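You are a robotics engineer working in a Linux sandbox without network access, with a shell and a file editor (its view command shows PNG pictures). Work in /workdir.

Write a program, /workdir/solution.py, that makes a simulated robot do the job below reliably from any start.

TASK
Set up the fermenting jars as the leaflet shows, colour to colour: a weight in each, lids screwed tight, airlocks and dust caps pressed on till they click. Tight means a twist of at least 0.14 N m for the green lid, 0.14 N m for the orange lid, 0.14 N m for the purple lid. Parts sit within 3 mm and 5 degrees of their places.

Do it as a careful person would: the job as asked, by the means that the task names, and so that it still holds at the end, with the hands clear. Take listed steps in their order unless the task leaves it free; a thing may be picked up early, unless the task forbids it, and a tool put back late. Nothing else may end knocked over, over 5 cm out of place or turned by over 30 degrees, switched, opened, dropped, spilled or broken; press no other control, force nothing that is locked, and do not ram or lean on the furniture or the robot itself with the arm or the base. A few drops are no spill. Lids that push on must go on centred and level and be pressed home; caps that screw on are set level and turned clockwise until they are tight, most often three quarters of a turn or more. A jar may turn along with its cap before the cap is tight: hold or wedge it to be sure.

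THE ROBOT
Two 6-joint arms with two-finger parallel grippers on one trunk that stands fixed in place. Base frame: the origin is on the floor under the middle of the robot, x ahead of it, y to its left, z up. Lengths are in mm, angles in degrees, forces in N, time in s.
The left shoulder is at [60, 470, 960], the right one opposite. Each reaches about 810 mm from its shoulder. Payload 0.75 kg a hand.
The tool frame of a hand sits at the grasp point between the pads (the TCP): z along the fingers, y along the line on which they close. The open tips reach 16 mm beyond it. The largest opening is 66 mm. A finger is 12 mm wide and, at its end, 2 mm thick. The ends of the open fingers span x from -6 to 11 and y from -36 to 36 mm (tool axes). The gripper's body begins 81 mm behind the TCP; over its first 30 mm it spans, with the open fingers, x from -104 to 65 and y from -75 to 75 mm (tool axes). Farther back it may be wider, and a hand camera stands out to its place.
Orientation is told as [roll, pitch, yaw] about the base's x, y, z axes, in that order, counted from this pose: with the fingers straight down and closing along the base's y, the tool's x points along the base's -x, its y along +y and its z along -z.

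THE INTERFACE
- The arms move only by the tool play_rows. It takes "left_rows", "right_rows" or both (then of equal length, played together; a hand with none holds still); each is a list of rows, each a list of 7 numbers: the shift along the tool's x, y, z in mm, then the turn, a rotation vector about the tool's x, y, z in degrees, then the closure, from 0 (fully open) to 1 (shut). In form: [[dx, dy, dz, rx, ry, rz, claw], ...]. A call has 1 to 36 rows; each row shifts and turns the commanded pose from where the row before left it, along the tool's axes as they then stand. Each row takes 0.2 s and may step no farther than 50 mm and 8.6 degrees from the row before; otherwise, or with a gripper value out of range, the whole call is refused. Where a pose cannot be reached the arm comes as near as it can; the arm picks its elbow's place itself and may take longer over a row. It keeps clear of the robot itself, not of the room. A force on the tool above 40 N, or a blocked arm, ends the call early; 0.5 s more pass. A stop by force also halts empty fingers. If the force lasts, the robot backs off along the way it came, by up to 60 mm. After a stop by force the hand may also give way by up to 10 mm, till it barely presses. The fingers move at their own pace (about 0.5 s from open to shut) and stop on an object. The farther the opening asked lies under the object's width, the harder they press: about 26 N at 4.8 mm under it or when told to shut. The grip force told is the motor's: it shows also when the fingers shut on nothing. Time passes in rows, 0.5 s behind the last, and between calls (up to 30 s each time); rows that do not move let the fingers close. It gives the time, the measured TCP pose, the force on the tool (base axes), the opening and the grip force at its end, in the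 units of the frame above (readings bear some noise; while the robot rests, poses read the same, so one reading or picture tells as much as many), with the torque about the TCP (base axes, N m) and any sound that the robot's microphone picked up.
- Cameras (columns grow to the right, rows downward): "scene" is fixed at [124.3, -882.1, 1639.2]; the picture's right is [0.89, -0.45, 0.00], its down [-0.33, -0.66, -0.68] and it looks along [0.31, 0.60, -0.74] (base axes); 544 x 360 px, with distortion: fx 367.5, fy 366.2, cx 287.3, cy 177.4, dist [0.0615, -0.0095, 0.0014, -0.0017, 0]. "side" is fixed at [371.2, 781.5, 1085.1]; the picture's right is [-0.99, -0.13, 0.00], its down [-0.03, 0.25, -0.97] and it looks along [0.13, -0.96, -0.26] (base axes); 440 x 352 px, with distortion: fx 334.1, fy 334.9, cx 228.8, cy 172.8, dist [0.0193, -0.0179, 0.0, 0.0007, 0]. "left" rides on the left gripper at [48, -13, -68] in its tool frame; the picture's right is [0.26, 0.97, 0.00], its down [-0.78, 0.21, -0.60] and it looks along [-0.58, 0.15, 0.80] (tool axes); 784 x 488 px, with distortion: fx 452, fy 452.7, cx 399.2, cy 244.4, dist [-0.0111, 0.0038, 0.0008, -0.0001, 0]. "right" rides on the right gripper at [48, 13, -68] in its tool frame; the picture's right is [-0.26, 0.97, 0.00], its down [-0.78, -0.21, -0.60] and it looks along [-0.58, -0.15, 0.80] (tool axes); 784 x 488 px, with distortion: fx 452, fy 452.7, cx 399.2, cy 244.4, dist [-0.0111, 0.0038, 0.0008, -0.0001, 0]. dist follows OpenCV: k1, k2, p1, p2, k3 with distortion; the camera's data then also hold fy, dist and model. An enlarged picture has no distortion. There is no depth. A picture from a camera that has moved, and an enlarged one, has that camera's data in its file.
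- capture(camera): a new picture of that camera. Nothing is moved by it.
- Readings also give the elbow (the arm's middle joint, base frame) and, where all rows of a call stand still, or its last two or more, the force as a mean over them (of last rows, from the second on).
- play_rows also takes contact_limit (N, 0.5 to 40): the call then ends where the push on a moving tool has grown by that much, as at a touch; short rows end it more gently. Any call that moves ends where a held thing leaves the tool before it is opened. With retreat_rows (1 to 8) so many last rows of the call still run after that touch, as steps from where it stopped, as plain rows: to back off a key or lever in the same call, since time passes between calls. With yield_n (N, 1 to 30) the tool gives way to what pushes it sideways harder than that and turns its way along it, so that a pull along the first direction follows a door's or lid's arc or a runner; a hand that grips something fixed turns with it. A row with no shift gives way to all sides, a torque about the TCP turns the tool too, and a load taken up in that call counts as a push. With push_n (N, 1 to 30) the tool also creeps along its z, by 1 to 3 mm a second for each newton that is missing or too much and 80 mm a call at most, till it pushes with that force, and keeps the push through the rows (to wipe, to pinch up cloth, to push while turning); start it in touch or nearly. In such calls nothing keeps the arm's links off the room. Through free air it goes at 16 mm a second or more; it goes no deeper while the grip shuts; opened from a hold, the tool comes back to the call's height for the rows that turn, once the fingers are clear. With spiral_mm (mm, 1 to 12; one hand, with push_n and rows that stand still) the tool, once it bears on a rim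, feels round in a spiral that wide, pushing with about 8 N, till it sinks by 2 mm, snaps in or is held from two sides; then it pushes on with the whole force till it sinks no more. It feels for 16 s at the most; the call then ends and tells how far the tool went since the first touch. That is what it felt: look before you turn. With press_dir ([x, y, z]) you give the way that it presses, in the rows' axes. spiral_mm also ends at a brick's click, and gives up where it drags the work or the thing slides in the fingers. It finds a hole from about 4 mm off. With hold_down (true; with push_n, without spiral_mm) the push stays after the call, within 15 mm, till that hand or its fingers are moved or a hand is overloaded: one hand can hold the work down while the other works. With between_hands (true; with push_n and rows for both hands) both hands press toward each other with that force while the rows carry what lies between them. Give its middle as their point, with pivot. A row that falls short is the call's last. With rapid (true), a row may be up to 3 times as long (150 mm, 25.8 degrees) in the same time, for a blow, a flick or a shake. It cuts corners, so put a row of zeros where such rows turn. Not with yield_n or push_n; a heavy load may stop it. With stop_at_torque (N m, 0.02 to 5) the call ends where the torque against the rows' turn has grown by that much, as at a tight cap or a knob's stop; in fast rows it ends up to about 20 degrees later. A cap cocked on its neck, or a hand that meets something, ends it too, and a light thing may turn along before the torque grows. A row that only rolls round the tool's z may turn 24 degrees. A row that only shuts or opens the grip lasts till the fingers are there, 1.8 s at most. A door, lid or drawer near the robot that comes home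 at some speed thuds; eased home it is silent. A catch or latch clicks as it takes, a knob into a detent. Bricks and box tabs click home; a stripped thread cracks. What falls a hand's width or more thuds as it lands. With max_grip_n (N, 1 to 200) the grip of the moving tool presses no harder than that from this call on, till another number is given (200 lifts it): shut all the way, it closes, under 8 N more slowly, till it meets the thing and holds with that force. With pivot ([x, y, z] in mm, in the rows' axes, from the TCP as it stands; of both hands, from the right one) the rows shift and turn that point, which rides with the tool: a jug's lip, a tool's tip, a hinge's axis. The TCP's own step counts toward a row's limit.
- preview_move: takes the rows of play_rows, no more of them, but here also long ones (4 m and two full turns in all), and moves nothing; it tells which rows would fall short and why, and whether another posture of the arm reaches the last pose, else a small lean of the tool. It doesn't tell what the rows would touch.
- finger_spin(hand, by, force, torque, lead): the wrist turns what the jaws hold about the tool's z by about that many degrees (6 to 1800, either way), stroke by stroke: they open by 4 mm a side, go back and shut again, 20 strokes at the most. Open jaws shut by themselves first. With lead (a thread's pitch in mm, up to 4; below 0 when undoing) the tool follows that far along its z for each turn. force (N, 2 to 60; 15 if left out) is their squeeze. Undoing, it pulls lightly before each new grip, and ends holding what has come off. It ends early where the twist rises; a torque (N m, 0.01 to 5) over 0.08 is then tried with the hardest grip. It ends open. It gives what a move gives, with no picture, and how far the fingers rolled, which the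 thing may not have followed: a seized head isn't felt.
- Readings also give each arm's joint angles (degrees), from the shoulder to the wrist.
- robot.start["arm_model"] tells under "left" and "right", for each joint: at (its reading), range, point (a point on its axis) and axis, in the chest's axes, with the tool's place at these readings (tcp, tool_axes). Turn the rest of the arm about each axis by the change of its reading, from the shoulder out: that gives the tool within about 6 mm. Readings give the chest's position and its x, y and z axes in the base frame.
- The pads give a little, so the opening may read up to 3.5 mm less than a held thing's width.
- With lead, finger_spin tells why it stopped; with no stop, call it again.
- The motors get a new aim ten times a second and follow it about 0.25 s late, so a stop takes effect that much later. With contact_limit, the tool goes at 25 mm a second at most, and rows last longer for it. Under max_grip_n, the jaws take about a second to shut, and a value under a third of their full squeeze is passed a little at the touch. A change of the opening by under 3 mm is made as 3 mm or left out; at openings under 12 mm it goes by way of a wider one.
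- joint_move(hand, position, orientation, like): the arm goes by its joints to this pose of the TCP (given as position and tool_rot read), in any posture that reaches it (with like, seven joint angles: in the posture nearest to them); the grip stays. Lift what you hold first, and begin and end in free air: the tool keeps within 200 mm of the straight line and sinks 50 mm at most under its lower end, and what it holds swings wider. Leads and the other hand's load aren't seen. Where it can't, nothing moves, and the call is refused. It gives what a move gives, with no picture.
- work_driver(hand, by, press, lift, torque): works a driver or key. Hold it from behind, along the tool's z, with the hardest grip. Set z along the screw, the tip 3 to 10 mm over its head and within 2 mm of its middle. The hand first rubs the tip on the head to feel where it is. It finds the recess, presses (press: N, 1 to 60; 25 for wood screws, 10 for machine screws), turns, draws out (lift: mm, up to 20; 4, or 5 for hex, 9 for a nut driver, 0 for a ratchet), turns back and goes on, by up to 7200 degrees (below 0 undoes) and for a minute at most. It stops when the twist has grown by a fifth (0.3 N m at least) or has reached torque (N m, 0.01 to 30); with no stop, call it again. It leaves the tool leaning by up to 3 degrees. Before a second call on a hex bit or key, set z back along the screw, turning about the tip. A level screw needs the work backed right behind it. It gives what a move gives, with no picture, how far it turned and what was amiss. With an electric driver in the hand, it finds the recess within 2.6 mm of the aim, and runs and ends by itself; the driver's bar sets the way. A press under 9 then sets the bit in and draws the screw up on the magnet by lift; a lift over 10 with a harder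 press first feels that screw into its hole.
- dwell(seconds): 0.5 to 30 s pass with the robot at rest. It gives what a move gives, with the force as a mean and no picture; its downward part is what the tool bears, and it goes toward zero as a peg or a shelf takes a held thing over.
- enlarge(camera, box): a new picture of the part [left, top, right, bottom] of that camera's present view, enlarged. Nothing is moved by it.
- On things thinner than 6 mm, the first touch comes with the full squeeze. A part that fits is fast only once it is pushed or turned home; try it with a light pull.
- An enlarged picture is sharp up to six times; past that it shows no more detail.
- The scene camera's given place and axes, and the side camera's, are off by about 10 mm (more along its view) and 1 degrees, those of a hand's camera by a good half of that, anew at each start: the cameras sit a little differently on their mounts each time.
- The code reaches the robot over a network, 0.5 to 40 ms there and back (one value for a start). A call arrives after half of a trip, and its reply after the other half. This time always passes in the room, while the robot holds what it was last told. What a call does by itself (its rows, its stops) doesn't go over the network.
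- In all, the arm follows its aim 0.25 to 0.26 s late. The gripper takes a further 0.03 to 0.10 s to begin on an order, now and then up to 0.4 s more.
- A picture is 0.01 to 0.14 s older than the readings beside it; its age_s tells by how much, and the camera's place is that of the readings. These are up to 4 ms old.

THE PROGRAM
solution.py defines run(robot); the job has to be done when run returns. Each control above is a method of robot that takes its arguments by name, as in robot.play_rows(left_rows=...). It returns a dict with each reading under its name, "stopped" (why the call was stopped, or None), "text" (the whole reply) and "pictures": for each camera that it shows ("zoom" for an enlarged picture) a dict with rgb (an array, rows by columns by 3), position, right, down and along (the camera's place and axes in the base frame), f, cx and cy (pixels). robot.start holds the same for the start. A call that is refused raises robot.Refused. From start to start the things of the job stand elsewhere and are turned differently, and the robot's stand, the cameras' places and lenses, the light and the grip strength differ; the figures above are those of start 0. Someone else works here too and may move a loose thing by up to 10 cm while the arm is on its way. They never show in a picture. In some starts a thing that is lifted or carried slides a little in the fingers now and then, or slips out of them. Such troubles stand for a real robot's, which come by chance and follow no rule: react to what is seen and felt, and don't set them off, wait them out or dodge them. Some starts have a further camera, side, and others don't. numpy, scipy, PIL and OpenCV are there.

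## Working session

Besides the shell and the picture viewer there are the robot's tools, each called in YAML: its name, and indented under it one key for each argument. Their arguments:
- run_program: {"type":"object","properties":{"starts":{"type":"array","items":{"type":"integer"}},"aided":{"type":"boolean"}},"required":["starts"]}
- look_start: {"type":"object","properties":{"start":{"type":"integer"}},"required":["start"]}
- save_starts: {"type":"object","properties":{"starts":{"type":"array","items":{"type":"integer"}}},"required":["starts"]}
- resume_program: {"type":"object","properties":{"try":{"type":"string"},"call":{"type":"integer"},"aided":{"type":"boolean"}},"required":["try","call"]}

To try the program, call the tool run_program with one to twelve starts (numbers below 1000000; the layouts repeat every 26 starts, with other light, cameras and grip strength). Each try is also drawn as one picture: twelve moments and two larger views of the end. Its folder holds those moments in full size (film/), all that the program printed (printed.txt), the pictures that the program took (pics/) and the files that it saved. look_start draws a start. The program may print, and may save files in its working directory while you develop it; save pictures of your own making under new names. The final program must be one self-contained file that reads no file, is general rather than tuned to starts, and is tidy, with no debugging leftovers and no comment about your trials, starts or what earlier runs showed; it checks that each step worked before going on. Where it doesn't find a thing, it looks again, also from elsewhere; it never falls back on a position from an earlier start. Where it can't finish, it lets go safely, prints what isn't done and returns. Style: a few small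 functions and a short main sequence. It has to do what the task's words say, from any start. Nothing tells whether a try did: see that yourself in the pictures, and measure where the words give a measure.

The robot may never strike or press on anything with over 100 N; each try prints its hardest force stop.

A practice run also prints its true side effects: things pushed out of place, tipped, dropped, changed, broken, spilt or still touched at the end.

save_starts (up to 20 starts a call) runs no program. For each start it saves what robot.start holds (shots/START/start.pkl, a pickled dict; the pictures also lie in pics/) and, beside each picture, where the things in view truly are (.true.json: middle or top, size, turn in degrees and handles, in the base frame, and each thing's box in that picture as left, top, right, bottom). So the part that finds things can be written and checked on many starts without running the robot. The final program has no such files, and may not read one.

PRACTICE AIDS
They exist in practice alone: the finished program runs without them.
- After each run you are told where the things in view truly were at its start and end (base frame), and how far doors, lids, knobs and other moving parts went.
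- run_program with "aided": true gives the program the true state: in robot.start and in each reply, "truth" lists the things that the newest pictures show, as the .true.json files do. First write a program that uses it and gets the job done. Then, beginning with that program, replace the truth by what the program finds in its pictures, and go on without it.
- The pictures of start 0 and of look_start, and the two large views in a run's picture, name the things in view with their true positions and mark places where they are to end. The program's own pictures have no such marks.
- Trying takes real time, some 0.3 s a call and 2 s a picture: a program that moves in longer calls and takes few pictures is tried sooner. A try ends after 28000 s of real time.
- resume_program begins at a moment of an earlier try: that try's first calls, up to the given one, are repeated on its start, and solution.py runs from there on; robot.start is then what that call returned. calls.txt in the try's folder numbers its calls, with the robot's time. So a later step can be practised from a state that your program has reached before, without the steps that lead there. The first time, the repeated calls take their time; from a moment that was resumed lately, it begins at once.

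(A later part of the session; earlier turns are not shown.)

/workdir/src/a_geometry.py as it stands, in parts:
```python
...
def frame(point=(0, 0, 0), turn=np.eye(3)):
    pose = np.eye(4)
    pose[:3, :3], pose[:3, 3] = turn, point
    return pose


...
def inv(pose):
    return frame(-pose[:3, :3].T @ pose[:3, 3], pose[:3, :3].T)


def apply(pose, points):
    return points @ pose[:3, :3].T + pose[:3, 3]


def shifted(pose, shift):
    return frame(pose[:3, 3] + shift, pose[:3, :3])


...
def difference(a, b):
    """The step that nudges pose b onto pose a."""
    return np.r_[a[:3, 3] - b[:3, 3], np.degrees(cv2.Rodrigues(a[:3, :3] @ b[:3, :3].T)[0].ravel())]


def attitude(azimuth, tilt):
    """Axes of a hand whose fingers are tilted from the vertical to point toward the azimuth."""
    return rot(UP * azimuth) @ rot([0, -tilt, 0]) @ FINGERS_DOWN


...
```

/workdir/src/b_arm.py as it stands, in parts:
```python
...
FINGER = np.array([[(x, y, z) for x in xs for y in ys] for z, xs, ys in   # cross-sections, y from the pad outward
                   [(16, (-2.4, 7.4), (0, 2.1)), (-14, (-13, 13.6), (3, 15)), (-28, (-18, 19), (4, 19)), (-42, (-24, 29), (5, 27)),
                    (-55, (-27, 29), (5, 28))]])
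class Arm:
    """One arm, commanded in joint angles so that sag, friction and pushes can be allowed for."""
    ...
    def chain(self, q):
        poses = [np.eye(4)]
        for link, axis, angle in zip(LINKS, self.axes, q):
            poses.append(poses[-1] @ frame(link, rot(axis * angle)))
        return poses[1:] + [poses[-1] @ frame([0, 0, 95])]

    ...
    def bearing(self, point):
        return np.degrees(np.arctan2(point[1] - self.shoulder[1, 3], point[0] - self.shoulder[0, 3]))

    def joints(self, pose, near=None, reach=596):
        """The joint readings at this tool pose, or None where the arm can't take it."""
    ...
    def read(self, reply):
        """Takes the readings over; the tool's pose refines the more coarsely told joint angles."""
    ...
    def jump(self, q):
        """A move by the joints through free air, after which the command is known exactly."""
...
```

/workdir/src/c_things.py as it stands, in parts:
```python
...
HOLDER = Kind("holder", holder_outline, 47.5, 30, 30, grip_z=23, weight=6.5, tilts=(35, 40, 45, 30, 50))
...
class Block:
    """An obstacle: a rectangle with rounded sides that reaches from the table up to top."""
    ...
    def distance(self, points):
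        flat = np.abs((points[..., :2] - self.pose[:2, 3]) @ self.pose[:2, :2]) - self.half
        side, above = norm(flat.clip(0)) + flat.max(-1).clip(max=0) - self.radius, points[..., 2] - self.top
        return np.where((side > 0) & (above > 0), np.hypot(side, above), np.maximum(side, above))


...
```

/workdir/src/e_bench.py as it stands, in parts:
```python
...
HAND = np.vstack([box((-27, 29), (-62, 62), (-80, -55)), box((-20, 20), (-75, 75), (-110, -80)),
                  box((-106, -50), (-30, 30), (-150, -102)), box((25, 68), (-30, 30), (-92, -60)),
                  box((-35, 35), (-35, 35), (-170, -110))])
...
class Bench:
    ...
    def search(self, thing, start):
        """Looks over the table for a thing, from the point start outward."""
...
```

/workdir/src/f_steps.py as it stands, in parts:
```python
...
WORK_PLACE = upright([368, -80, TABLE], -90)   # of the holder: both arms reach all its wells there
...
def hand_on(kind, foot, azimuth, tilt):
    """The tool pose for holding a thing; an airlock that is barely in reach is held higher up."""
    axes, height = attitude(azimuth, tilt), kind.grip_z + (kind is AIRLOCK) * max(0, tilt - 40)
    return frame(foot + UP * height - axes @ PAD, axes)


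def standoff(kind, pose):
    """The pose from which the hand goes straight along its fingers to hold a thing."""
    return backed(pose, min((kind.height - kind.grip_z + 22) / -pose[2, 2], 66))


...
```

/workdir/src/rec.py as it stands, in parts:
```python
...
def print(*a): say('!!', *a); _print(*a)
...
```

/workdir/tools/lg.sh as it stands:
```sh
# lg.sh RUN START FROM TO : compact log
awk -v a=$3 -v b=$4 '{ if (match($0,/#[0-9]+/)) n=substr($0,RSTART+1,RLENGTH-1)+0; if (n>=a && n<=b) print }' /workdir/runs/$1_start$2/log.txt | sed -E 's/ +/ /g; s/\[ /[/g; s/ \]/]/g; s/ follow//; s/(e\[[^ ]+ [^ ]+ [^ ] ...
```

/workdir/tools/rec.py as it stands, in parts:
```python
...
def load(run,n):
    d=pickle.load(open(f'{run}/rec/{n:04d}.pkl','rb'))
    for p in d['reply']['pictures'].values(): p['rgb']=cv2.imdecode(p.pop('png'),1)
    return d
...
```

```bash
cd /workdir; bash tools/lg.sh 021 50 259 345 175; echo; bash tools/lg.sh 021 50 600 712 200
```

```text
 #259 SEE weight for the purple jar q0.90 at[366.5 -175.4 828.6] d[-0.1 -0.2 -0.4] ERR[0.6 0.2 0.6] 
== fit_one lid call 259 t510 real861
 #260 516s r p[354.6 -5 939.1] e[-0.1 -0.1 -0.5] n15 F-3 Mz-0.01 g65.5 
 #261 SEE green jar q0.71 at[367.9 16.8 745.6] d[-0.2 0.6 -0.9] ERR[0.1 0.4 -0.4] 
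 #262 522s r p[443.5 -487.4 799.9] e[-0.8 -1.3 -0.1] n26 F3 Mz-0.02 g65.5 
 #263 SEE green lid q1.00 at[445.6 -485.8 739.1] d[1.3 0.3 -0.9] ERR[1.6 0.8 -0.9] 
 #264 525s r p[445.4 -486.9 759.2] e[-0.2 -1.1 0.1] n8 F3 Mz0.12 g65.5 
 #265 526s r grip p[445.7 -486.6 759.] F6 Mz-0.05 g58.8 
 #266 529s r p[444.6 -486.6 799.] e[-1 -0.8 -0.1] n8 F-5 Mz0.06 g58.8 
 #267 536s r p[367.2 15.4 881.8] e[-0.7 -1.5 -5.8] n31 F2 Mz0.08 g58.8 
 #268 HELD green lid q0.93 d[0.2 0.5 -0.1 0.4 -0.2 -0.] ERR[-0.2 -0.4 -0.2] tilt1 | target ERR[0.1 0.4 -0.4]
 #269 538s r p[368.4 17.2 879.5] e[0.9 1 -0.1] n1 F2 Mz-0.14 g58.8 
 #270 539s r p[368.4 16.7 879.3] e[0.9 0.5 -0.3] n1 F1 Mz-0.01 g58.8 
 #271 541s r p[367.8 16.1 868.8] e[0.2 0 2.2] n5 F10 Mz-0.04 g58.8 
 #272 542s r p[368.1 16.6 868.9] e[0.3 0.5 6.3] n2 f[0 0 -1.] F7 Mz-0.01 g58.8 
 #273 543s r p[367.9 16.3 869.] e[-0.2 -0.3 0.1] n1 F-2 Mz-0.01 g58.8 
 #274 544s r grip p[367.6 15.9 870.7] F-1 Mz-0.05 g65.9 
 #275 546s r p[367.5 15.7 910.4] e[-0.1 -0.3 -0.3] n5 F-2 Mz-0.03 g65.9 
 #277 556s r p[367.1 14.4 904.4] e[-1.2 -2.7 -4.6] n31 F-1 Mz-0.02 g65.9 
 #278 558s r p[367.5 15 867.2] e[-0.8 -2.1 -1.8] n7 F2 Mz-0.01 g65.9 
 #279 559s r p[367.4 15 867.6] e[-0.9 -2.1 -1.4] n1 F-1 Mz-0.03 g65.9 
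 #280 560s r p[367.9 15.6 868.7] e[-0.4 -1.5 -0.3] n1 F-1 Mz0.0 g65.9 
 #281 562s r grip p[367.8 16.1 868.8] F0 Mz-0.07 g58.8 
 #282 563s r p[368.1 16.6 862.1] e[0.2 -0.2 -0.5] n1 f[0 0 -20.] F23 Mz-0.14 g58.4 
 #283 565s r p[368.1 16.1 858.7] e[0.2 -0.7 -3.9] n1 f[0 0 -20.] F18 Mz0.11 g57.8 
 #284 566s r p[368.1 15.8 858.4] e[0.2 -1 -4.2] n1 f[0 0 -20.] F12 Mz0.14 g57.8 
 #285 568s r p[368.2 15.5 858.] e[0.3 -1.3 -4.6] n1 f[0 0 -20.] F12 Mz0.12 g57.8 
 #286 570s r p[367.9 15.2 857.6] e[0 -1.6 -5.] n1 f[0 0 -20.] F10 Mz0.08 g57.8 
 #287 572s r p[367 15.1 857.4] e[-0.9 -1.7 -5.2] n1 f[0 0 -20.] F7 Mz0.08 g57.8 
 #288 574s r p[366.7 15.4 856.9] e[-1.2 -1.4 -5.7] n1 f[0 0 -20.] F12 Mz0.12 g57.8 
 #289 575s r p[366.7 15.9 856.7] e[-1.2 -0.9 -5.9] n1 f[0 0 -20.] F8 Mz0.11 g57.8 
 #290 577s r p[366.8 15.4 856.1] e[-1.1 -1.4 -6.5] n1 f[0 0 -20.] F6 Mz0.13 g57.5 
 #291 579s r p[367 15.5 855.7] e[-0.9 -1.3 -6.9] n1 f[0 0 -20.] F6 Mz0.12 g57.5 
 #292 580s r p[366.9 15.3 855.3] e[-1 -1.5 -7.3] n1 f[0 0 -20.] F5 Mz0.11 g57.5 
 #293 582s r p[367.4 14.3 855.] e[-0.5 -2.5 -7.6] n1 f[0 0 -20.] F10 Mz0.08 g57.5 
 #294 583s r p[367.3 14.2 855.2] e[-0.1 -0.1 0.2] n1 F2 Mz-0.04 g57.5 
 #295 585s r grip p[367.3 14.1 855.1] F0 Mz-0.03 g65.9 
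 #296 586s r p[367 13 895.6] e[-0.6 -1.5 0.5] n5 F-3 Mz0.04 g65.9 
 #299 604s r p[367.1 12.1 895.6] e[-0.4 -3 0.1] n60 F1 Mz-0.09 g65.9 
 #300 605s r p[366.7 12.1 895.6] e[-0.8 -3 0.1] n1 F0 Mz0.04 g65.9 
 #301 606s r p[366.7 12.2 895.5] e[-0.8 -2.9 0.] n1 F0 Mz0.04 g65.9 
 #302 609s r p[366.1 11.8 855.] e[-1.4 -3.2 -0.4] n8 F2 Mz0.0 g65.9 
 #303 610s r p[366.6 12 855.] e[-0.9 -3.1 -0.4] n1 F-1 Mz0.11 g65.9 
 #304 612s r p[367.1 12.3 854.8] e[-0.4 -2.8 -0.6] n1 F0 Mz-0.07 g65.9 
 #305 613s r p[366.6 11.7 855.6] e[-0.9 -3.3 0.2] n1 F-1 Mz-0.02 g65.9 
 #306 614s r grip p[367 12.6 855.6] F3 Mz-0.09 g57.5 
 #307 615s r p[366.8 12.7 855.3] e[-1.1 -4.1 -7.3] n1 f[0 0 -20.] F16 Mz-0.14 g57.5 
 #308 617s r p[366.3 13.6 854.6] e[-1.6 -3.2 -8.] n1 f[0 0 -20.] F16 Mz0.14 g57.5 
 #309 618s r p[366.1 14.1 854.3] e[-1.8 -2.7 -8.3] n1 f[0 0 -20.] F9 Mz0.13 g57.5 
 #310 620s r p[366.4 14.4 853.9] e[-1.5 -2.4 -8.7] n1 f[0 0 -20.] F10 Mz0.12 g57.3 
 #311 622s r p[366.7 14.6 853.6] e[-1.2 -2.2 -9.] n1 f[0 0 -20.] F8 Mz0.12 g57.3 
 #312 624s r p[367.4 14 853.] e[-0.5 -2.9 -9.6] n1 f[0 0 -20.] F12 Mz0.16 g57.3 
 #313 626s r p[368.9 13.5 853.4] e[1 -3.3 -9.2] n1 f[0 0 -20.] F8 Mz0.24 g57.3 
 #314 627s r p[369.3 14 852.9] e[1.4 -2.8 -9.7] n1 f[0 0 -20.] F13 Mz0.35 g57.3 
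 #315 629s r p[368.1 13.5 852.8] e[0.2 -3.3 -9.8] n1 f[0 0 -20.] F12 Mz0.27 g57.3 
 #316 631s r p[367.9 13 852.6] e[0 -3.8 -10.] n1 f[0 0 -20.] F12 Mz0.11 g57.3 
 #317 632s r p[367.3 12.7 852.3] e[-0.6 -4.1 -10.3] n1 f[0 0 -20.] F17 Mz0.38 g57.3 
 #318 634s r p[366.8 12.4 852.3] e[-1.1 -4.5 -10.3] n1 f[0 0 -20.] F11 Mz0.26 g57.3 
 #319 635s r p[366.3 11.8 852.3] e[-0.5 -0.5 -0.] n1 F-1 Mz-0.02 g57.3 
 #320 636s r grip p[366 9.3 849.9] F0 Mz-0.03 g65.9 
 #321 638s r p[364.3 6.6 890.3] e[-2.2 -3.3 0.4] n5 F-4 Mz-0.05 g65.9 
 #324 656s r p[366.4 9.9 891.6] e[-0.4 -3.8 -0.6] n60 F0 Mz-0.09 g65.9 
 #325 657s r p[365.9 9.9 891.5] e[-0.9 -3.8 -0.7] n1 F-1 Mz0.09 g65.9 
 #326 658s r p[366.2 10.7 891.5] e[-0.6 -3 -0.7] n1 F0 Mz0.04 g65.9 
 #327 659s r p[366.2 10.8 891.4] e[-0.6 -2.9 -0.8] n1 F-1 Mz0.06 g65.9 
 #328 662s r p[365.8 9.3 850.7] e[-1 -4.4 -1.4] n7 F1 Mz-0.1 g65.9 
 #329 663s r p[365.8 10.2 851.9] e[-1 -3.5 -0.2] n1 F0 Mz0.02 g65.9 
 #330 664s r p[366.9 11.8 851.8] e[0.1 -1.9 -0.3] n1 F2 Mz0.04 g65.9 
 #331 665s r grip p[366.1 12.6 852.] F2 Mz0.04 g57.5 
 #332 666s r p[366.3 13.3 851.6] e[-1.6 -3.5 -11.] n1 f[0 0 -20.] F13 Mz0.07 g57.5 
 #333 668s r p[365.6 13.6 851.8] e[-2.3 -3.2 -10.8] n1 f[0 0 -20.] F6 Mz0.31 g57.5 
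 #334 670s r p[365.6 14.1 851.7] e[-2.3 -2.7 -10.9] n1 f[0 0 -20.] F8 Mz0.42 g57.5 
 #335 671s r p[365.4 13.7 851.8] e[-0.2 -0.4 0.1] n1 F0 Mz-0.04 g57.5 
 #336 672s r grip p[364.1 11.6 847.5] F-1 Mz-0.06 g65.9 
 #337 674s r p[362.1 9 887.9] e[-2.5 -3 0.4] n5 F-4 Mz-0.04 g65.9 
 #338 680s r p[334.6 -38.4 965.] e[-0.9 -2.9 -0.] n20 F1 Mz0.06 g65.9 
 #339 SEE green lid q0.93 at[367.2 14.3 843.1] d[0.7 0.9 11.2] ERR[-0.7 -0.1 0.1] 
== fit_one lid call 339 t680 real1101
 #340 683s r p[333.4 -126.5 1001.7] e[1.1 -3.4 1.7] n5 F-2 Mz0.02 g65.9 
 #341 SEE orange jar q0.25 at[366.2 -79.8 747.] d[0 0 0.] ERR[-0.7 -1.2 1.] NOT SEEN
 #342 686s r p[303.2 -163.8 979.8] e[0.2 -3.5 0.4] n8 F1 Mz-0.06 g65.9 
 #343 SEE orange jar q0.75 at[365.1 -81 747.2] d[-1.1 -1.2 0.2] ERR[-1.8 -2.4 1.2] 
 #344 691s r p[565.3 -413.4 801.6] e[-0.5 -5.6 1.6] n19 F2 Mz0.01 g65.9 
 #345 SEE orange lid q1.00 at[566.8 -407.8 740.2] d[1 0 0.2] ERR[0.8 -0.3 0.2] 

 #600 1129s r grip p[363.9 -178.5 859.] F-1 Mz-0.03 g65.9 
 #601 1131s r p[361.9 -179.7 898.7] e[-2.1 -1.3 -0.3] n5 F-4 Mz0.01 g65.9 
 #602 SEE purple lid q0.98 at[364.9 -177.3 842.8] d[2.1 -0.6 3.9] ERR[1 -0.7 -0.2] 
== fit_one airlock call 602 t1131 real1830
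 #603 1138s r p[352.4 -10.4 932.4] e[-0.1 -1.5 0.1] n15 F-1 Mz-0.07 g65.9 
 #604 SEE green lid q0.95 at[366.6 13.6 843.5] d[-0.6 -0.7 0.3] ERR[-0.2 0.2 0.5] 
 #605 1144s r p[677.6 -335.7 850.4] e[-2.4 -4 -0.2] n20 F4 Mz-0.05 g48.1 
 #606 SEE green airlock q0.87 at[701.3 -322.8 747.9] d[0.8 0.3 0.7] ERR[0.3 0.6 1.9] 
 #607 1145s r p[678.6 -334 851.2] e[-2.8 -3.4 -0.1] n1 F0 Mz0.04 g48.1 
 #608 1146s r p[678.8 -333.9 851.2] e[-2.6 -3.3 -0.1] n1 F1 Mz0.08 g48.1 
 #609 1147s r p[678.9 -333.8 851.3] e[-2.5 -3.2 0.] n1 F0 Mz0.07 g48.1 
 #610 1150s r p[695.2 -326.8 799.1] e[-3.3 -3.1 -0.2] n11 F2 Mz0.05 g48.1 
 #611 1152s r p[695.3 -326.7 799.2] e[-3.2 -3 -0.1] n1 F2 Mz0.04 g48.1 
 #612 1153s r p[695.4 -326.6 799.1] e[-3.1 -2.9 -0.2] n1 F2 Mz0.04 g48.1 
 #613 1154s r p[695.5 -326.6 799.1] e[-3 -2.9 -0.2] n1 F2 Mz0.04 g48.1 
 #614 1155s r grip p[695.5 -326.3 799.5] F2 Mz-0.06 g29.6 
 #615 1158s r p[695.3 -326.3 839.6] e[-3.1 -2.7 0.3] n7 F-4 Mz0.07 g29.6 
 #616 1164s r p[363.5 9.6 935.4] e[-1.3 -1.2 0.5] n28 F2 Mz-0.01 g29.6 
 #617 HELD green airlock q0.83 d[0.4 1.5 -1 1 0.3 0.] ERR[-0.9 -0.2 0.8] tilt2 | target ERR[-0.2 0.2 0.5]
 #618 1166s r p[361.7 7.8 932.] e[-0.5 0.4 3.7] n1 F1 Mz0.09 g29.6 
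 #619 1168s r p[361.3 6.6 916.5] e[-0.8 -0.9 1.2] n7 F3 Mz-0.14 g29.4 
 #620 1169s r p[361 5.5 911.7] e[-0.3 -1.1 1.4] n2 f[0 0 -1.] F4 Mz0.06 g29.4 
 #621 1170s r p[361 5.6 911.6] e[-0.3 -1 1.3] n1 f[0 0 -6.] F6 Mz-0.12 g29.4 
 #622 1171s r p[360.7 5.6 911.4] e[-0.6 -1 1.1] n1 f[0 0 -11.] F8 Mz0.02 g29.4 
 #623 1172s r p[360.4 6.2 911.1] e[-0.9 -0.4 0.8] n1 f[0 0 -16.] F16 Mz-0.06 g29.2 
 #624 1174s r p[360.8 6 909.1] e[-0.6 -0.6 -1.1] n1 f[0 0 -22.] F22 Mz-0.01 g29.0 ['heard: snap']
 #625 1175s r p[360.9 6 909.3] e[0.1 0 0.2] n1 F2 Mz0.0 g29.0 
 #626 1176s r grip p[360.6 5.5 908.6] F1 Mz-0.01 g48.1 
 #627 1178s r p[349.5 -10.4 960.3] e[-0.9 -1.6 -0.3] n7 F-4 Mz0.07 g48.1 
 #628 SEE green airlock q0.83 at[365.9 12.8 859.2] d[0.6 0.6 2.7] ERR[-0.9 -0.6 1.2] 
== fit_one airlock call 628 t1178 real1903
 #629 1182s r p[345.5 -110.5 930.4] e[0.1 -2.2 0.7] n9 F0 Mz0.05 g65.9 
 #630 SEE orange lid q0.93 at[367.4 -81.7 843.2] d[1 0.1 0.] ERR[-0.5 -0.1 0.2] 
 #631 1186s r p[700.3 -388 849.] e[-3.1 -4 -0.3] n18 F1 Mz0.04 g48.1 
 #632 SEE orange airlock q0.88 at[733.6 -379.7 747.5] d[2 0.5 1.3] ERR[0.6 0.7 1.5] 
 #633 1188s r p[701.6 -386.4 849.2] e[-3.6 -2.9 -1.4] n1 F1 Mz-0.01 g48.1 
 #634 1189s r p[701.8 -386.2 849.3] e[-3.5 -2.7 -1.3] n1 F1 Mz-0.01 g48.1 
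 #635 1190s r p[702 -386.1 849.4] e[-3.3 -2.6 -1.2] n1 F1 Mz-0.01 g48.1 
 #636 1193s r p[726.8 -382.5 798.2] e[-2.5 -2.2 -0.4] n11 F2 Mz-0.06 g48.1 
 #637 1194s r p[728.7 -382.3 798.6] e[-0.6 -1.9 0.] n1 F0 Mz0.05 g48.1 
 #638 1196s r grip p[729.1 -381.8 798.3] F2 Mz0.06 g28.8 
 #639 1198s r p[726.7 -381.9 838.1] e[-2.6 -1.6 -0.5] n8 F-6 Mz-0.08 g28.8 
 #640 1205s r p[363.3 -85.8 934.1] e[-1.4 -0.8 -0.1] n28 F3 Mz-0.06 g28.8 
 #641 HELD orange airlock q1.00 d[-0.2 1.4 -0.5 0.7 1 -0.] ERR[-0.3 0.3 -0.3] tilt2 | target ERR[-0.5 -0.1 0.2]
 #642 1206s r p[363.8 -87.4 926.7] e[0.1 -1.3 0.2] n1 F3 Mz0.06 g28.8 
 #643 1207s r p[363 -88.1 926.1] e[-0.7 -2 -0.3] n1 F0 Mz0.05 g28.8 
 #644 1208s r p[363.1 -87.9 926.2] e[-0.6 -1.8 -0.3] n1 F-1 Mz0.09 g28.8 
 #645 1210s r p[363.2 -87.7 926.4] e[-0.5 -1.6 -0.] n1 F0 Mz0.02 g28.8 
 #646 1211s r p[363.4 -86.5 914.2] e[-0.3 -0.4 0.7] n5 F3 Mz0.0 g28.8 
 #647 1213s r p[363.4 -86.6 909.9] e[0 -0.1 1.4] n2 f[0 0 -1.] F4 Mz-0.06 g28.8 
 #648 1214s r p[363.3 -86.8 909.8] e[-0.1 -0.3 1.3] n1 f[0 0 -6.] F5 Mz0.0 g28.8 
 #649 1215s r p[363.2 -86.8 909.7] e[-0.2 -0.3 1.2] n1 f[0 0 -11.] F10 Mz-0.04 g28.8 
 #650 1216s r p[363.2 -86.7 909.4] e[-0.2 -0.2 0.9] n1 f[0 0 -16.] F16 Mz0.04 g28.8 
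 #651 1217s r p[363 -86.4 908.3] e[-0.5 0.1 -0.2] n1 f[0 0 -22.] F21 Mz0.07 g28.6 ['heard: snap']
 #652 1218s r p[363 -86.2 908.7] e[0 0.2 0.4] n1 F1 Mz-0.01 g28.6 
 #653 1220s r grip p[363.3 -85.7 908.7] F1 Mz0.01 g47.7 
 #654 1222s r p[346.2 -106.6 960.2] e[-0.7 -1.9 -0.5] n7 F0 Mz0.0 g47.7 
 #655 SEE orange airlock q0.83 at[366.7 -82 858.6] d[0.4 -0.1 1.2] ERR[-0.1 -0.4 1.6] 
== fit_one airlock call 655 t1222 real1969
 #656 1224s r p[344.3 -197.4 932.1] e[-0.9 -1.2 0.2] n4 F1 Mz0.02 g65.5 
 #657 SEE purple lid q1.00 at[364.4 -176.6 843.1] d[-0.5 0.7 0.3] ERR[0.5 0 0.1] 
 #658 1229s r p[646.4 -276.7 849.3] e[-2.2 -3.6 -0.8] n18 F1 Mz0.02 g47.7 
 #659 SEE purple airlock q0.80 at[670.6 -265.9 747.8] d[0.8 0.1 1.1] ERR[-0.4 0.6 1.8] 
 #660 1230s r p[647.2 -274.2 851.1] e[-2.5 -2.2 -0.1] n1 F0 Mz0.1 g47.7 
 #661 1233s r p[665.4 -267.8 799.] e[-2.1 -1.3 -0.2] n11 F2 Mz0.0 g47.7 
 #662 1234s r grip p[666.1 -267.6 799.1] F2 Mz0.04 g29.0 
 #663 1237s r p[664.2 -268.3 837.5] e[-3.3 -1.8 -1.7] n8 F-5 Mz0.13 g29.0 
 #664 1244s r p[359.9 -179 935.] e[-2.1 0 0.5] n32 F3 Mz-0.04 g29.0 
 #665 HELD purple airlock q0.87 d[1.7 1.7 -0.9 -0.2 -0.3 -0.] ERR[-0.8 -0.5 -0.2] tilt1 | target ERR[0.5 0 0.1]
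 #666 1246s r p[357.8 -182.6 927.2] e[-1.4 -1.2 -0.2] n2 F2 Mz0.04 g29.0 
 #667 1247s r p[357.9 -183.2 927.3] e[-1.3 -1.8 -0.1] n1 F-1 Mz-0.11 g29.0 
 #668 1248s r p[358.2 -182.9 927.6] e[-1 -1.5 0.2] n1 F-1 Mz0.0 g29.0 
 #669 1249s r p[358.4 -182.7 927.7] e[-0.8 -1.3 0.3] n1 F0 Mz0.0 g29.0 
 #670 1251s r p[359.1 -182 914.8] e[-0.1 -0.7 0.5] n5 F2 Mz0.03 g29.0 
 #671 1253s r p[358.8 -182.4 910.6] e[-0.3 -0.3 1.3] n2 f[0 0 -1.] F4 Mz0.0 g29.0 
 #672 1254s r p[358.4 -182.6 910.5] e[-0.7 -0.5 1.2] n1 f[0 0 -6.] F5 Mz-0.01 g29.0 
 #673 1255s r p[358.3 -182.6 910.2] e[-0.8 -0.5 0.9] n1 f[0 0 -11.] F10 Mz-0.01 g29.0 
 #674 1256s r p[358.4 -182.1 909.9] e[-0.7 0 0.6] n1 f[0 0 -16.] F15 Mz-0.05 g29.0 
 #675 1257s r p[358.5 -181.8 909.1] e[-0.6 0.3 -0.2] n1 f[0 0 -22.] F21 Mz0.02 g28.8 ['heard: snap']
 #676 1258s r p[358.4 -181.8 909.5] e[-0.1 0 0.4] n1 F0 Mz-0.01 g28.8 
 #677 1259s r grip p[358.5 -182.1 909.4] F-1 Mz0.05 g47.9 
 #678 1262s r p[343.9 -196.5 960.7] e[-1 -1.8 -0.8] n7 F-5 Mz0.0 g47.9 
 #679 SEE purple airlock q0.87 at[363.8 -177.3 858.6] d[0.3 -0.3 1.4] ERR[-0.1 -0.7 1.6] 
== fit_one dust cap call 679 t1262 real2021
 #680 1267s r p[327.1 -451.6 999.4] e[-2.9 -1.6 -0.6] n16 F1 Mz0.0 g47.9 
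 #681 1272s l p[300.3 -87.5 954.2] e[-0.4 0.2 0.4] n17 F4 Mz0.02 g65.9 
 #682 SEE purple airlock q0.81 at[364.3 -177.2 856.6] d[0.5 0.1 -2.] ERR[0.4 -0.6 -0.4] 
 #683 1278s l p[265.9 120.6 823.3] e[-0.6 0.7 36.1] n20 F4 Mz0.05 g58.0 ["left hand out of reach, approached as far as the arm can: row 23 (row 23: the arm would meet the robot's body; short by 23.0 m
!! fit_one: the left arm was stopped: out of reach
 #684 1280s l p[265.9 123.2 878.1] e[0 2.6 -5.2] n5 F-5 Mz-0.1 g58.0 
 #685 1280s l jump p[265.7 123.4 877.9] F-1 Mz-0.04 g58.0 
 #686 1287s l p[300.7 -87.9 951.5] e[-0.4 -0.3 -0.4] n18 F3 Mz0.0 g65.9 
 #687 SEE purple airlock q0.91 at[364.6 -177.4 856.7] d[0.4 -0.2 0.1] ERR[0.7 -0.8 -0.3] 
 #688 1293s l p[266.7 121.1 823.5] e[0.2 1.2 36.4] n22 F3 Mz0.04 g58.0 ["left hand out of reach, approached as far as the arm can: row 24 (row 24: the arm would meet the robot's body; short by 16.0 mm
!! fit_one: the left arm was stopped: out of reach
 #689 1295s l p[265.1 122.6 877.7] e[-1.6 1.5 -5.9] n5 F-5 Mz-0.05 g58.0 
 #690 1296s l jump p[264.9 122.9 877.5] F-2 Mz-0.07 g58.0 
 #691 1302s l p[301 -87.8 952.] e[-0.4 0 0.] n18 F4 Mz-0.01 g65.9 
 #692 SEE purple airlock q0.88 at[364.5 -177.3 856.5] d[-0.2 0.1 -0.2] ERR[0.5 -0.7 -0.5] 
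 #693 1309s l p[265.7 120.6 823.2] e[-0.8 0.6 36.] n22 F4 Mz0.04 g58.0 ["left hand out of reach, approached as far as the arm can: row 24 (row 24: the arm would meet the robot's body; short by 16.0 mm
!! fit_one: the left arm was stopped: out of reach
 #694 1311s l p[264.8 122.6 878.2] e[-1 2.1 -4.9] n5 F-4 Mz-0.04 g58.0 
 #695 1311s l jump p[264.7 122.6 878.2] F-1 Mz-0.06 g58.0 
 #696 1318s l p[301.1 -88 952.] e[-0.2 -0.2 0.2] n18 F3 Mz0.03 g65.9 
 #697 SEE purple airlock q0.69 at[364.5 -177.3 856.5] d[0 0 0.] ERR[0.5 -0.7 -0.5] NOT SEEN
 #698 1321s l p[327 -99.7 978.2] e[-0.6 -0.8 0.7] n9 F-2 Mz0.12 g65.9 
 #699 SEE purple airlock q0.88 at[363.8 -176.4 857.4] d[-0.7 0.9 0.9] ERR[-0.1 0.2 0.4] 
 #700 1329s l p[266.8 120.7 824.4] e[0.2 0.8 37.2] n27 F2 Mz0.04 g58.0 ["left hand out of reach, approached as far as the arm can: row 30 (row 30: the arm would meet the robot's body; short by 15.0 mm
!! fit_one: the left arm was stopped: out of reach
 #701 1331s l p[265.8 122.8 877.6] e[-1 2.1 -6.8] n5 F-5 Mz0.0 g58.0 
 #702 1331s l jump p[265.6 123 877.5] F-2 Mz-0.04 g58.0 
!! Not done: purple dust cap, orange dust cap, green dust cap, holder back in its place
 #703 1338s l p[300.4 329.9 1019.9] e[0.4 -0.1 -0.1] n21 F-3 Mz0.04 g58.0 
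end real2104 cpu106
```

```bash
cd /workdir; ls runs/021_start50 runs/021_start50/film | head -50; cat runs/021_start50/printed.txt | tail; cat > tmp/gf.py <<'E'
import pickle,glob,sys
for run in sorted(glob.glob('runs/021_*')):
    g=[]
    for f in sorted(glob.glob(run+'/rec/0*.pkl'))[100:400:3]:
        r=pickle.load(open(f,'rb'))['reply']
        if 'right_grasp_force' in r: g.append((r['left_grasp_force'],r['right_grasp_force']))
    print(run,max(a for a,b in g),max(b for a,b in g))
E
python3 tmp/gf.py
```

```text
runs/021_start50:
calls.txt
film
film.png
log.txt
moves.pkl
pics
printed.txt
rec
solution.py

runs/021_start50/film:
00_0s.png
01_37s.png
02_107s.png
03_152s.png
04_219s.png
05_306s.png
06_473s.png
07_662s.png
08_859s.png
09_1005s.png
10_1176s.png
11_1338s.png
clear_work_place: the right arm can't take a straight way
fit_one: the weight for the green jar can't be seen in its place
fit_one: the weight for the green jar isn't seated
fit_one: the weight for the green jar isn't seated
fit_one: the orange lid doesn't go in
fit_one: the left arm was stopped: out of reach
fit_one: the left arm was stopped: out of reach
fit_one: the left arm was stopped: out of reach
fit_one: the left arm was stopped: out of reach
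Not done: purple dust cap, orange dust cap, green dust cap, holder back in its place
runs/021_start1 33.3 33.8
runs/021_start12 32.9 33.5
runs/021_start21 33.3 33.1
runs/021_start33 0.1 32.9
runs/021_start50 33.3 33.6
runs/021_start6 31.2 31.6
```

```bash
cd /workdir; grep -h "robot's body" runs/021_start50/log.txt | head -2 | cut -c1-600; cat src/a_geometry.py src/b_arm.py > solution.py; cat >> solution.py <<'E'

import pickle
def run(robot):
    arms=[Arm(robot,s) for s in ('left','right')]
    out=[]; rng=np.random.default_rng(0)
    for arm in arms:
        arm.jump(arm.joints(frame([330,400*-arm.sign,1000],attitude(0,0))))
    for arm in arms:
        n=0
        while n<130:
            x,y=rng.uniform(200,330),rng.uniform(-560,200)*arm.sign
            tilt=rng.choice([0,15,30,40,45,50,55]); az=arm.bearing([x,y])+rng.uniform(-70,70)*(1 if tilt>15 else 2.2)
            a,b=(frame([x,y,z],attitude(az,tilt)) for z in (960,745))
            if arm.joints(a) is None or arm.joints(b) is None: continue
            n+=1
            cur=arm.shoulder@arm.chain(arm.command)[-1]
            rows=[[*difference(inv(p)@q,np.eye(4)).tolist(),0] for p,q in ((cur,a),(a,b))]
            try:
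                r=robot.preview_move(**{arm.side+'_rows':rows}); out.append((arm.side,x,y,az,tilt,r['text']))
            except robot.Refused as e: out.append((arm.side,x,y,az,tilt,'REF '+str(e)))
    pickle.dump(out,open('probe.pkl','wb'))
E
python3 -m py_compile solution.py
```

```text
  #683 1278s l follow p[265.9 120.6 823.3] e[-0.6  0.7 36.1 -0.1  0.1 -0.2] n20 F4 Mz0.05 g58.0  ["left hand out of reach, approached as far as the arm can: row 23 (row 23: the arm would meet the robot's body; short by 23.0 mm and 1.0 degrees)"]
  #688 1293s l follow p[266.7 121.1 823.5] e[ 0.2  1.2 36.4  0.1  0.1  0.3] n22 F3 Mz0.04 g58.0  ["left hand out of reach, approached as far as the arm can: row 24 (row 24: the arm would meet the robot's body; short by 16.0 mm and 0.0 degrees)"]
```

run_program:
  starts: [50]
  aided: true

```text
start 50: the program ran to its end; ended at 6 s after 262 calls; force stops 0; side effects: none; picture: runs/022_start50/film.png
truly, at the start (base frame, mm): jar holder middle [561.0, -150.0, 755.0], turned -88.0 degrees; cabbage jar middle [585.0, 229.0, 795.0], turned -117.0 degrees; pickle weight middle [441.0, -80.0, 753.0], turned -91.0 degrees; carrot jar middle [690.0, 146.0, 795.0], turned -83.0 degrees; pickle weight middle [433.0, -155.0, 753.0], turned -74.0 degrees; beetroot jar middle [600.0, 105.0, 795.0], turned -64.0 degrees; pickle weight middle [465.0, -283.0, 753.0], turned -89.0 degrees; green lid middle [446.0, -487.0, 754.0], turned -91.0 degrees; green airlock middle [703.0, -324.0, 782.0], turned -62.0 degrees; green dust cap middle [379.0, 122.0, 749.0], turned -79.0 degrees; orange lid middle [568.0, -408.0, 754.0], turned -67.0 degrees; orange airlock middle [734.0, -381.0, 782.0], turned -62.0 degrees;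 orange dust cap middle [455.0, 38.0, 749.0], turned -95.0 degrees; purple lid middle [468.0, -402.0, 754.0], turned -89.0 degrees; purple airlock middle [672.0, -267.0, 782.0], turned -62.0 degrees; purple dust cap middle [341.0, -1.0, 749.0], turned -68.0 degrees
truly, at the end (base frame, mm): jar holder middle [561.0, -150.0, 755.0], turned -88.0 degrees; cabbage jar middle [585.0, 229.0, 795.0], turned -117.0 degrees; pickle weight middle [441.0, -80.0, 753.0], turned -91.0 degrees; carrot jar middle [690.0, 146.0, 795.0], turned -83.0 degrees; pickle weight middle [433.0, -155.0, 753.0], turned -74.0 degrees; beetroot jar middle [600.0, 105.0, 795.0], turned -64.0 degrees; pickle weight middle [465.0, -283.0, 753.0], turned -89.0 degrees; green lid middle [446.0, -487.0, 754.0], turned -91.0 degrees; green airlock middle [703.0, -324.0, 782.0], turned -62.0 degrees; green dust cap middle [379.0, 122.0, 749.0], turned -79.0 degrees; orange lid middle [568.0, -408.0, 754.0], turned -67.0 degrees; orange airlock middle [734.0, -381.0, 782.0], turned -62.0 degrees; orange dust cap middle [455.0, 38.0, 749.0], turned -95.0 degrees; purple lid middle [468.0, -402.0, 754.0], turned -89.0 degrees; purple airlock middle [672.0, -267.0, 782.0], turned -62.0 degrees; purple dust cap middle [341.0, -1.0, 749.0], turned -68.0 degrees
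```

```bash
cd /workdir; cat > tmp/pr.py <<'E'
import pickle,re,numpy as np
o=pickle.load(open('runs/022_start50/probe.pkl','rb'))
k=0
for s,x,y,az,t,txt in o:
    if 'body' in txt or k<3:
        k+=1
        if k<12: print(s,round(x),round(y),round(az),t,repr(txt[:330]))
print(len(o),sum('body' in r[5] for r in o))
E
python3 tmp/pr.py
```

```text
left 283 355 -95 30 'every row is in reach'
left 295 147 -10 40 "left hand would fall short: row 2 (row 2: the arm would meet the robot's body; short by 11.0 mm and 0.0 degrees; another posture of the arm reaches the last pose)"
left 200 -92 -141 55 "left hand would fall short: row 2 (row 2: the arm would meet the robot's body; short by 109.0 mm and 0.0 degrees; no clear posture reaches the last pose from here; it does with the tool turned by [-9.0, 12.0, 0.0] degrees about the base axes)"
left 240 191 4 50 "left hand would fall short: row 2 (row 2: the arm would meet the robot's body; short by 90.0 mm and 0.0 degrees; no clear posture reaches the last pose from here)"
left 208 305 -156 15 "left hand would fall short: row 2 (row 2: the arm would meet the robot's body; short by 63.0 mm and 0.0 degrees; no clear posture reaches the last pose from here; it does with the tool turned by [13.0, 6.0, -4.0] degrees about the base axes)"
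left 265 158 -17 40 "left hand would fall short: row 2 (row 2: the arm would meet the robot's body; short by 74.0 mm and 0.0 degrees; no clear posture reaches the last pose from here; it does with the tool turned by [-9.0, 25.0, -14.0] degrees about the base axes)"
left 254 2 -7 50 "left hand would fall short: row 2 (row 2: the arm would meet the robot's body; short by 90.0 mm and 0.0 degrees; no clear posture reaches the last pose from here)"
left 215 6 -12 45 "left hand would fall short: row 2 (row 2: the arm would meet the robot's body; short by 86.0 mm and 0.0 degrees; no clear posture reaches the last pose from here)"
left 209 298 94 15 "left hand would fall short: row 2 (row 2: the arm would meet the robot's body; short by 110.0 mm and 0.0 degrees; no clear posture reaches the last pose from here)"
left 240 355 18 55 "left hand would fall short: row 2 (row 2: the arm would meet the robot's body; short by 113.0 mm and 0.0 degrees; no clear posture reaches the last pose from here)"
left 212 -186 -67 40 "left hand would fall short: row 2 (row 2: the arm would meet the robot's body; short by 105.0 mm and 0.0 degrees; no clear posture reaches the last pose from here)"
260 104
```

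```bash
cd /workdir; cat > tmp/pr.py <<'E'
import pickle,re,numpy as np
exec(open('src/a_geometry.py').read())
from scipy.optimize import minimize
o=pickle.load(open('runs/022_start50/probe.pkl','rb'))
D=[]
for s,x,y,az,t,txt in o:
    m=re.search(r"row 2 \(row 2: the arm would meet the robot's body; short by ([\d.]+)",txt)
    if m: D.append((s,x,y,az,t,745+float(m[1]),1))
    elif txt.startswith('every'): D.append((s,x,y,az,t,745,0))
    else: print(txt[:150])
# for points p on the tool: print x,z for limit poses
P=np.array([frame([x,y,z],attitude(az,t)) for s,x,y,az,t,z,h in D]); hit=np.array([d[-1] for d in D])>0
for d,p in sorted(zip(D,P),key=lambda a:a[0][1]):
    if d[-1]: print(d[0][0],np.round(d[1:6]).astype(int),[tuple(np.round(apply(p,np.array(q))[[0,2]]).astype(int).tolist()) for q in ((0,0,0),(0,0,-100),(60,0,-70),(-100,0,-120))])
pickle.dump((D,P,hit),open('tmp/pr.pkl','wb'))
E
python3 tmp/pr.py | awk 'NR%2==0' | head -60
```

```text
left hand would fall short: row 1, 2 (row 1: joint 6 at its end (1 is at the shoulder); short by 39.0 mm and 34.0 degrees; another posture of the arm 
right hand would fall short: row 1, 2 (row 1: joint 6 at its end (1 is at the shoulder); short by 77.0 mm and 27.0 degrees; no clear posture reaches t
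l [ 200  -92 -141   55  854] [(200, 854), (264, 911), (272, 845), (232, 1005)]
r [201  36 -47  15 855] [(201, 855), (184, 952), (149, 907), (246, 997)]
l [202  18  -6  15 823] [(202, 823), (176, 920), (126, 875), (267, 965)]
r [205  58 126   0 853] [(205, 853), (205, 953), (240, 923), (146, 973)]
l [206 -55 -17  30 835] [(206, 835), (158, 922), (123, 866), (231, 989)]
l [ 208  305 -156   15  808] [(208, 808), (231, 905), (277, 860), (148, 950)]
l [209 298  94  15 855] [(209, 855), (211, 952), (215, 907), (204, 997)]
l [210 198 -83   0 854] [(210, 854), (210, 954), (202, 924), (221, 974)]
r [ 211 -114  100   30  855] [(211, 855), (219, 942), (225, 886), (206, 1009)]
l [211 260  61   0 854] [(211, 854), (211, 954), (182, 924), (260, 974)]
l [215   6 -12  45 831] [(215, 831), (146, 902), (125, 838), (201, 987)]
l [217 504 -48  50 910] [(217, 910), (165, 974), (155, 909), (198, 1064)]
r [ 218 -124  115   30  832] [(218, 832), (239, 919), (255, 863), (207, 986)]
r [221 197  54  45 840] [(221, 840), (179, 911), (167, 847), (212, 996)]
l [ 222  -53 -111   15  828] [(222, 828), (231, 925), (249, 880), (198, 970)]
l [223 199  24   0 793] [(223, 793), (223, 893), (169, 863), (315, 913)]
l [225 121   0  55 843] [(225, 843), (143, 900), (134, 834), (184, 994)]
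l [226 133 -14  45 828] [(226, 828), (157, 899), (137, 835), (212, 984)]
r [228 135  21  45 827] [(228, 827), (162, 898), (142, 834), (214, 983)]
l [230  32 -41  40 831] [(230, 831), (182, 908), (162, 846), (229, 987)]
r [ 230 -152  129    0  808] [(230, 808), (230, 908), (268, 878), (168, 928)]
r [231 102  52  50 835] [(231, 835), (184, 899), (174, 834), (214, 989)]
r [ 232 -386  -91    0  807] [(232, 807), (232, 907), (233, 877), (230, 927)]
l [234 -71 -60  40 829] [(234, 829), (202, 906), (189, 844), (234, 985)]
l [235  48 -46  15 809] [(235, 809), (217, 906), (183, 861), (280, 951)]
r [236  60  46  30 820] [(236, 820), (201, 907), (176, 851), (255, 974)]
r [237  24  18  40 820] [(237, 820), (176, 897), (151, 835), (237, 976)]
r [238  40  39  50 835] [(238, 835), (179, 899), (166, 834), (216, 989)]
l [ 238  255 -110   30  766] [(238, 766), (255, 853), (268, 797), (229, 920)]
l [238 107   9  15 784] [(238, 784), (213, 881), (163, 836), (303, 926)]
l [240 355  18  55 858] [(240, 858), (162, 915), (153, 849), (201, 1009)]
r [ 241 -499   78    0  813] [(241, 813), (241, 913), (228, 883), (261, 933)]
l [ 243 -157  -72   30  813] [(243, 813), (227, 900), (216, 844), (251, 967)]
l [244 330  -3  15 784] [(244, 784), (218, 881), (168, 836), (310, 926)]
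r [245 115  83  45 799] [(245, 799), (236, 870), (233, 806), (243, 955)]
r [247 154  94  30 780] [(247, 780), (251, 867), (253, 811), (245, 934)]
l [ 253 -101  -80   30  781] [(253, 781), (244, 868), (238, 812), (257, 935)]
l [254   2  -7  50 835] [(254, 835), (178, 899), (162, 834), (226, 989)]
l [255 114  -1  55 843] [(255, 843), (173, 900), (163, 834), (214, 994)]
r [ 256 -244   -9   40  820] [(256, 820), (192, 897), (166, 835), (255, 976)]
l [259 -49 -32  30 800] [(259, 800), (216, 887), (185, 831), (281, 954)]
l [261 -65 -20  40 819] [(261, 819), (201, 896), (176, 834), (261, 975)]
r [265  63  68  30 777] [(265, 777), (246, 864), (233, 808), (274, 931)]
r [ 267 -544  -60   55  856] [(267, 856), (226, 913), (221, 847), (247, 1007)]
r [ 272 -223  -13   50  835] [(272, 835), (197, 899), (182, 834), (245, 989)]
l [275 410  28  50 828] [(275, 828), (207, 892), (194, 827), (251, 982)]
r [ 281 -150   -5   50  832] [(281, 832), (205, 896), (189, 831), (253, 986)]
r [ 282 -125   18   40  760] [(282, 760), (220, 837), (195, 775), (281, 916)]
r [294  10   2  45 764] [(294, 764), (223, 835), (202, 771), (280, 920)]
l [295 130  12  50 779] [(295, 779), (220, 843), (205, 778), (268, 933)]
l [307 156  -8  45 760] [(307, 760), (237, 831), (216, 767), (293, 916)]
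r [327  13   7  50 758] [(327, 758), (251, 822), (235, 757), (299, 912)]
```

```bash
cd /workdir; cat > tmp/pr2.py <<'E'
import pickle,numpy as np,glob
src=''.join(open(f).read() for f in sorted(glob.glob('src/[a-f]_*.py'))); exec(src)
D,P,hit=pickle.load(open('tmp/pr.pkl','rb'))
mid=np.array([abs(d[2])<330 for d in D])
finger = np.linspace(FINGER[:-1], FINGER[1:], 3).reshape(-1, 3) + (0, 33, 0)
pts=np.vstack([HAND,finger,finger*(1,-1,1)])
W=np.array([apply(p,pts) for p in P])
best=[]
for X in range(160,230,4):
  for Z in range(790,850,4):
    b=Block(frame(),(X,700),0,Z); d=b.distance(W).min(1)
    h=d[hit&mid]; best.append((h.std(),X,Z,h.mean(),h.min(),h.max(),np.sort(d[~hit])[:4]))
best.sort(key=lambda b:b[0])
for b in best[:6]: print(np.round(b[:6],1),b[6].round(1))
_,X,Z=best[0][:3]; b=Block(frame(),(X,700),0,Z); d=b.distance(W).min(1)
for x,dd,h in sorted(zip(D,d,hit),key=lambda a:-a[1]):
    if h and dd>best[0][3]+4: print(x[0],np.round(x[1:6]),dd.round(1))
for name,p in [('carry%d'%t,standoff(HOLDER,WORK_PLACE@hand_on(HOLDER,np.array((0,-39.3,0)),180,t))) for t in (35,40,45,50)]+[('carry%d'%t,standoff(HOLDER,WORK_PLACE@hand_on(HOLDER,np.array((0,-39.3,0)),90,t))) for t in (35,)]+[('shove%d'%t,shifted(WORK_PLACE@frame([0,-60.5,29],attitude(90,t)),np.array([-8,0,dz]))) for t in (45,50) for dz in (0,30)]:
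    print(name,p[:3,3].round(),p[:3,2].round(2),b.distance(apply(p,pts)).min().round(1))
E
python3 tmp/pr2.py
```

```text
[ 6.10e+00  1.88e+02  8.38e+02 -9.40e+00 -2.15e+01  8.00e-01] [-18.  -15.9 -12.8 -11.6]
[  6.1 192.  842.  -13.4 -25.5  -3.2] [-22.  -19.9 -16.8 -15.6]
[  6.1 196.  846.  -17.4 -29.5  -7.2] [-26.  -23.9 -20.8 -19.6]
[  6.1 184.  834.   -5.4 -17.5   4.8] [-14.  -11.9  -8.8  -7.6]
[  6.1 188.  834.   -6.9 -21.5   4.8] [-17.7 -15.9 -12.  -11.6]
[ 6.10e+00  1.92e+02  8.38e+02 -1.09e+01 -2.55e+01  8.00e-01] [-21.7 -19.9 -16.  -15.6]
right [ 205. -417.  -37.   50.  929.] 75.1
left [217. 504. -48.  50. 910.] 56.6
left [203. 436. 105.  15. 888.] 32.6
right [ 267. -544.  -60.   55.  856.] 5.6
right [ 263. -479.  -59.   50.  848.] 3.0
left [ 200.  -92. -141.   55.  854.] 0.8
left [209. 546. -68.  15. 856.] 0.6
right [ 241. -499.   78.    0.  813.] 0.3
left [211. 260.  61.   0. 854.] 0.0
left [210. 198. -83.   0. 854.] 0.0
left [225. 509.  97.   0. 839.] 0.0
left [200. 193. -30.   0. 854.] 0.0
right [201.  20. 138.  40. 855.] -0.0
left [209. 298.  94.  15. 855.] -0.4
left [202. 193.  82.  15. 855.] -0.4
right [201.  36. -47.  15. 855.] -0.4
right [ 207. -391. -100.   15.  855.] -0.4
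right [ 211. -114.  100.   30.  855.] -0.6
right [218.  49.  37.  40. 838.] -0.6
right [205.  58. 126.   0. 853.] -1.0
right [211. -76. 117.  40. 854.] -1.0
left [240. 355.  18.  55. 858.] -1.3
right [247. 154.  94.  30. 780.] -1.6
left [206. -55. -17.  30. 835.] -2.7
right [222.  74.  49.  30. 835.] -3.2
left [256.  86. -80.  30. 781.] -3.6
right [ 312. -213.   -7.   50.  775.] -3.7
left [307. 156.  -8.  45. 760.] -3.8
left [ 210.  -25. -126.   40.  851.] -4.0
right [ 237. -164.  122.    0.  800.] -4.3
left [230.  32. -41.  40. 831.] -4.7
right [236.  60.  46.  30. 820.] -4.9
right [265.  63.  68.  30. 777.] -5.0
left [202.  18.  -6.  15. 823.] -5.0
left [ 212. -186.  -67.   40.  850.] -5.0
right [221. 197.  54.  45. 840.] -5.0
right [327.  13.   7.  50. 758.] -5.3
carry35 [ 329. -106.  800.] [ 0.    0.57 -0.82] 67.7
carry40 [ 329. -111.  800.] [ 0.    0.64 -0.77] 66.5
carry45 [ 329. -116.  799.] [ 0.    0.71 -0.71] 65.8
carry50 [ 329. -122.  798.] [ 0.    0.77 -0.64] 65.7
carry35 [303. -80. 800.] [ 0.57 -0.   -0.82] 6.2
shove45 [300. -80. 769.] [ 0.71  0.   -0.71] -1.6
shove45 [300. -80. 799.] [ 0.71  0.   -0.71] -1.6
shove50 [300. -80. 769.] [ 0.77  0.   -0.64] -9.7
shove50 [300. -80. 799.] [ 0.77  0.   -0.64] -2.7
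```

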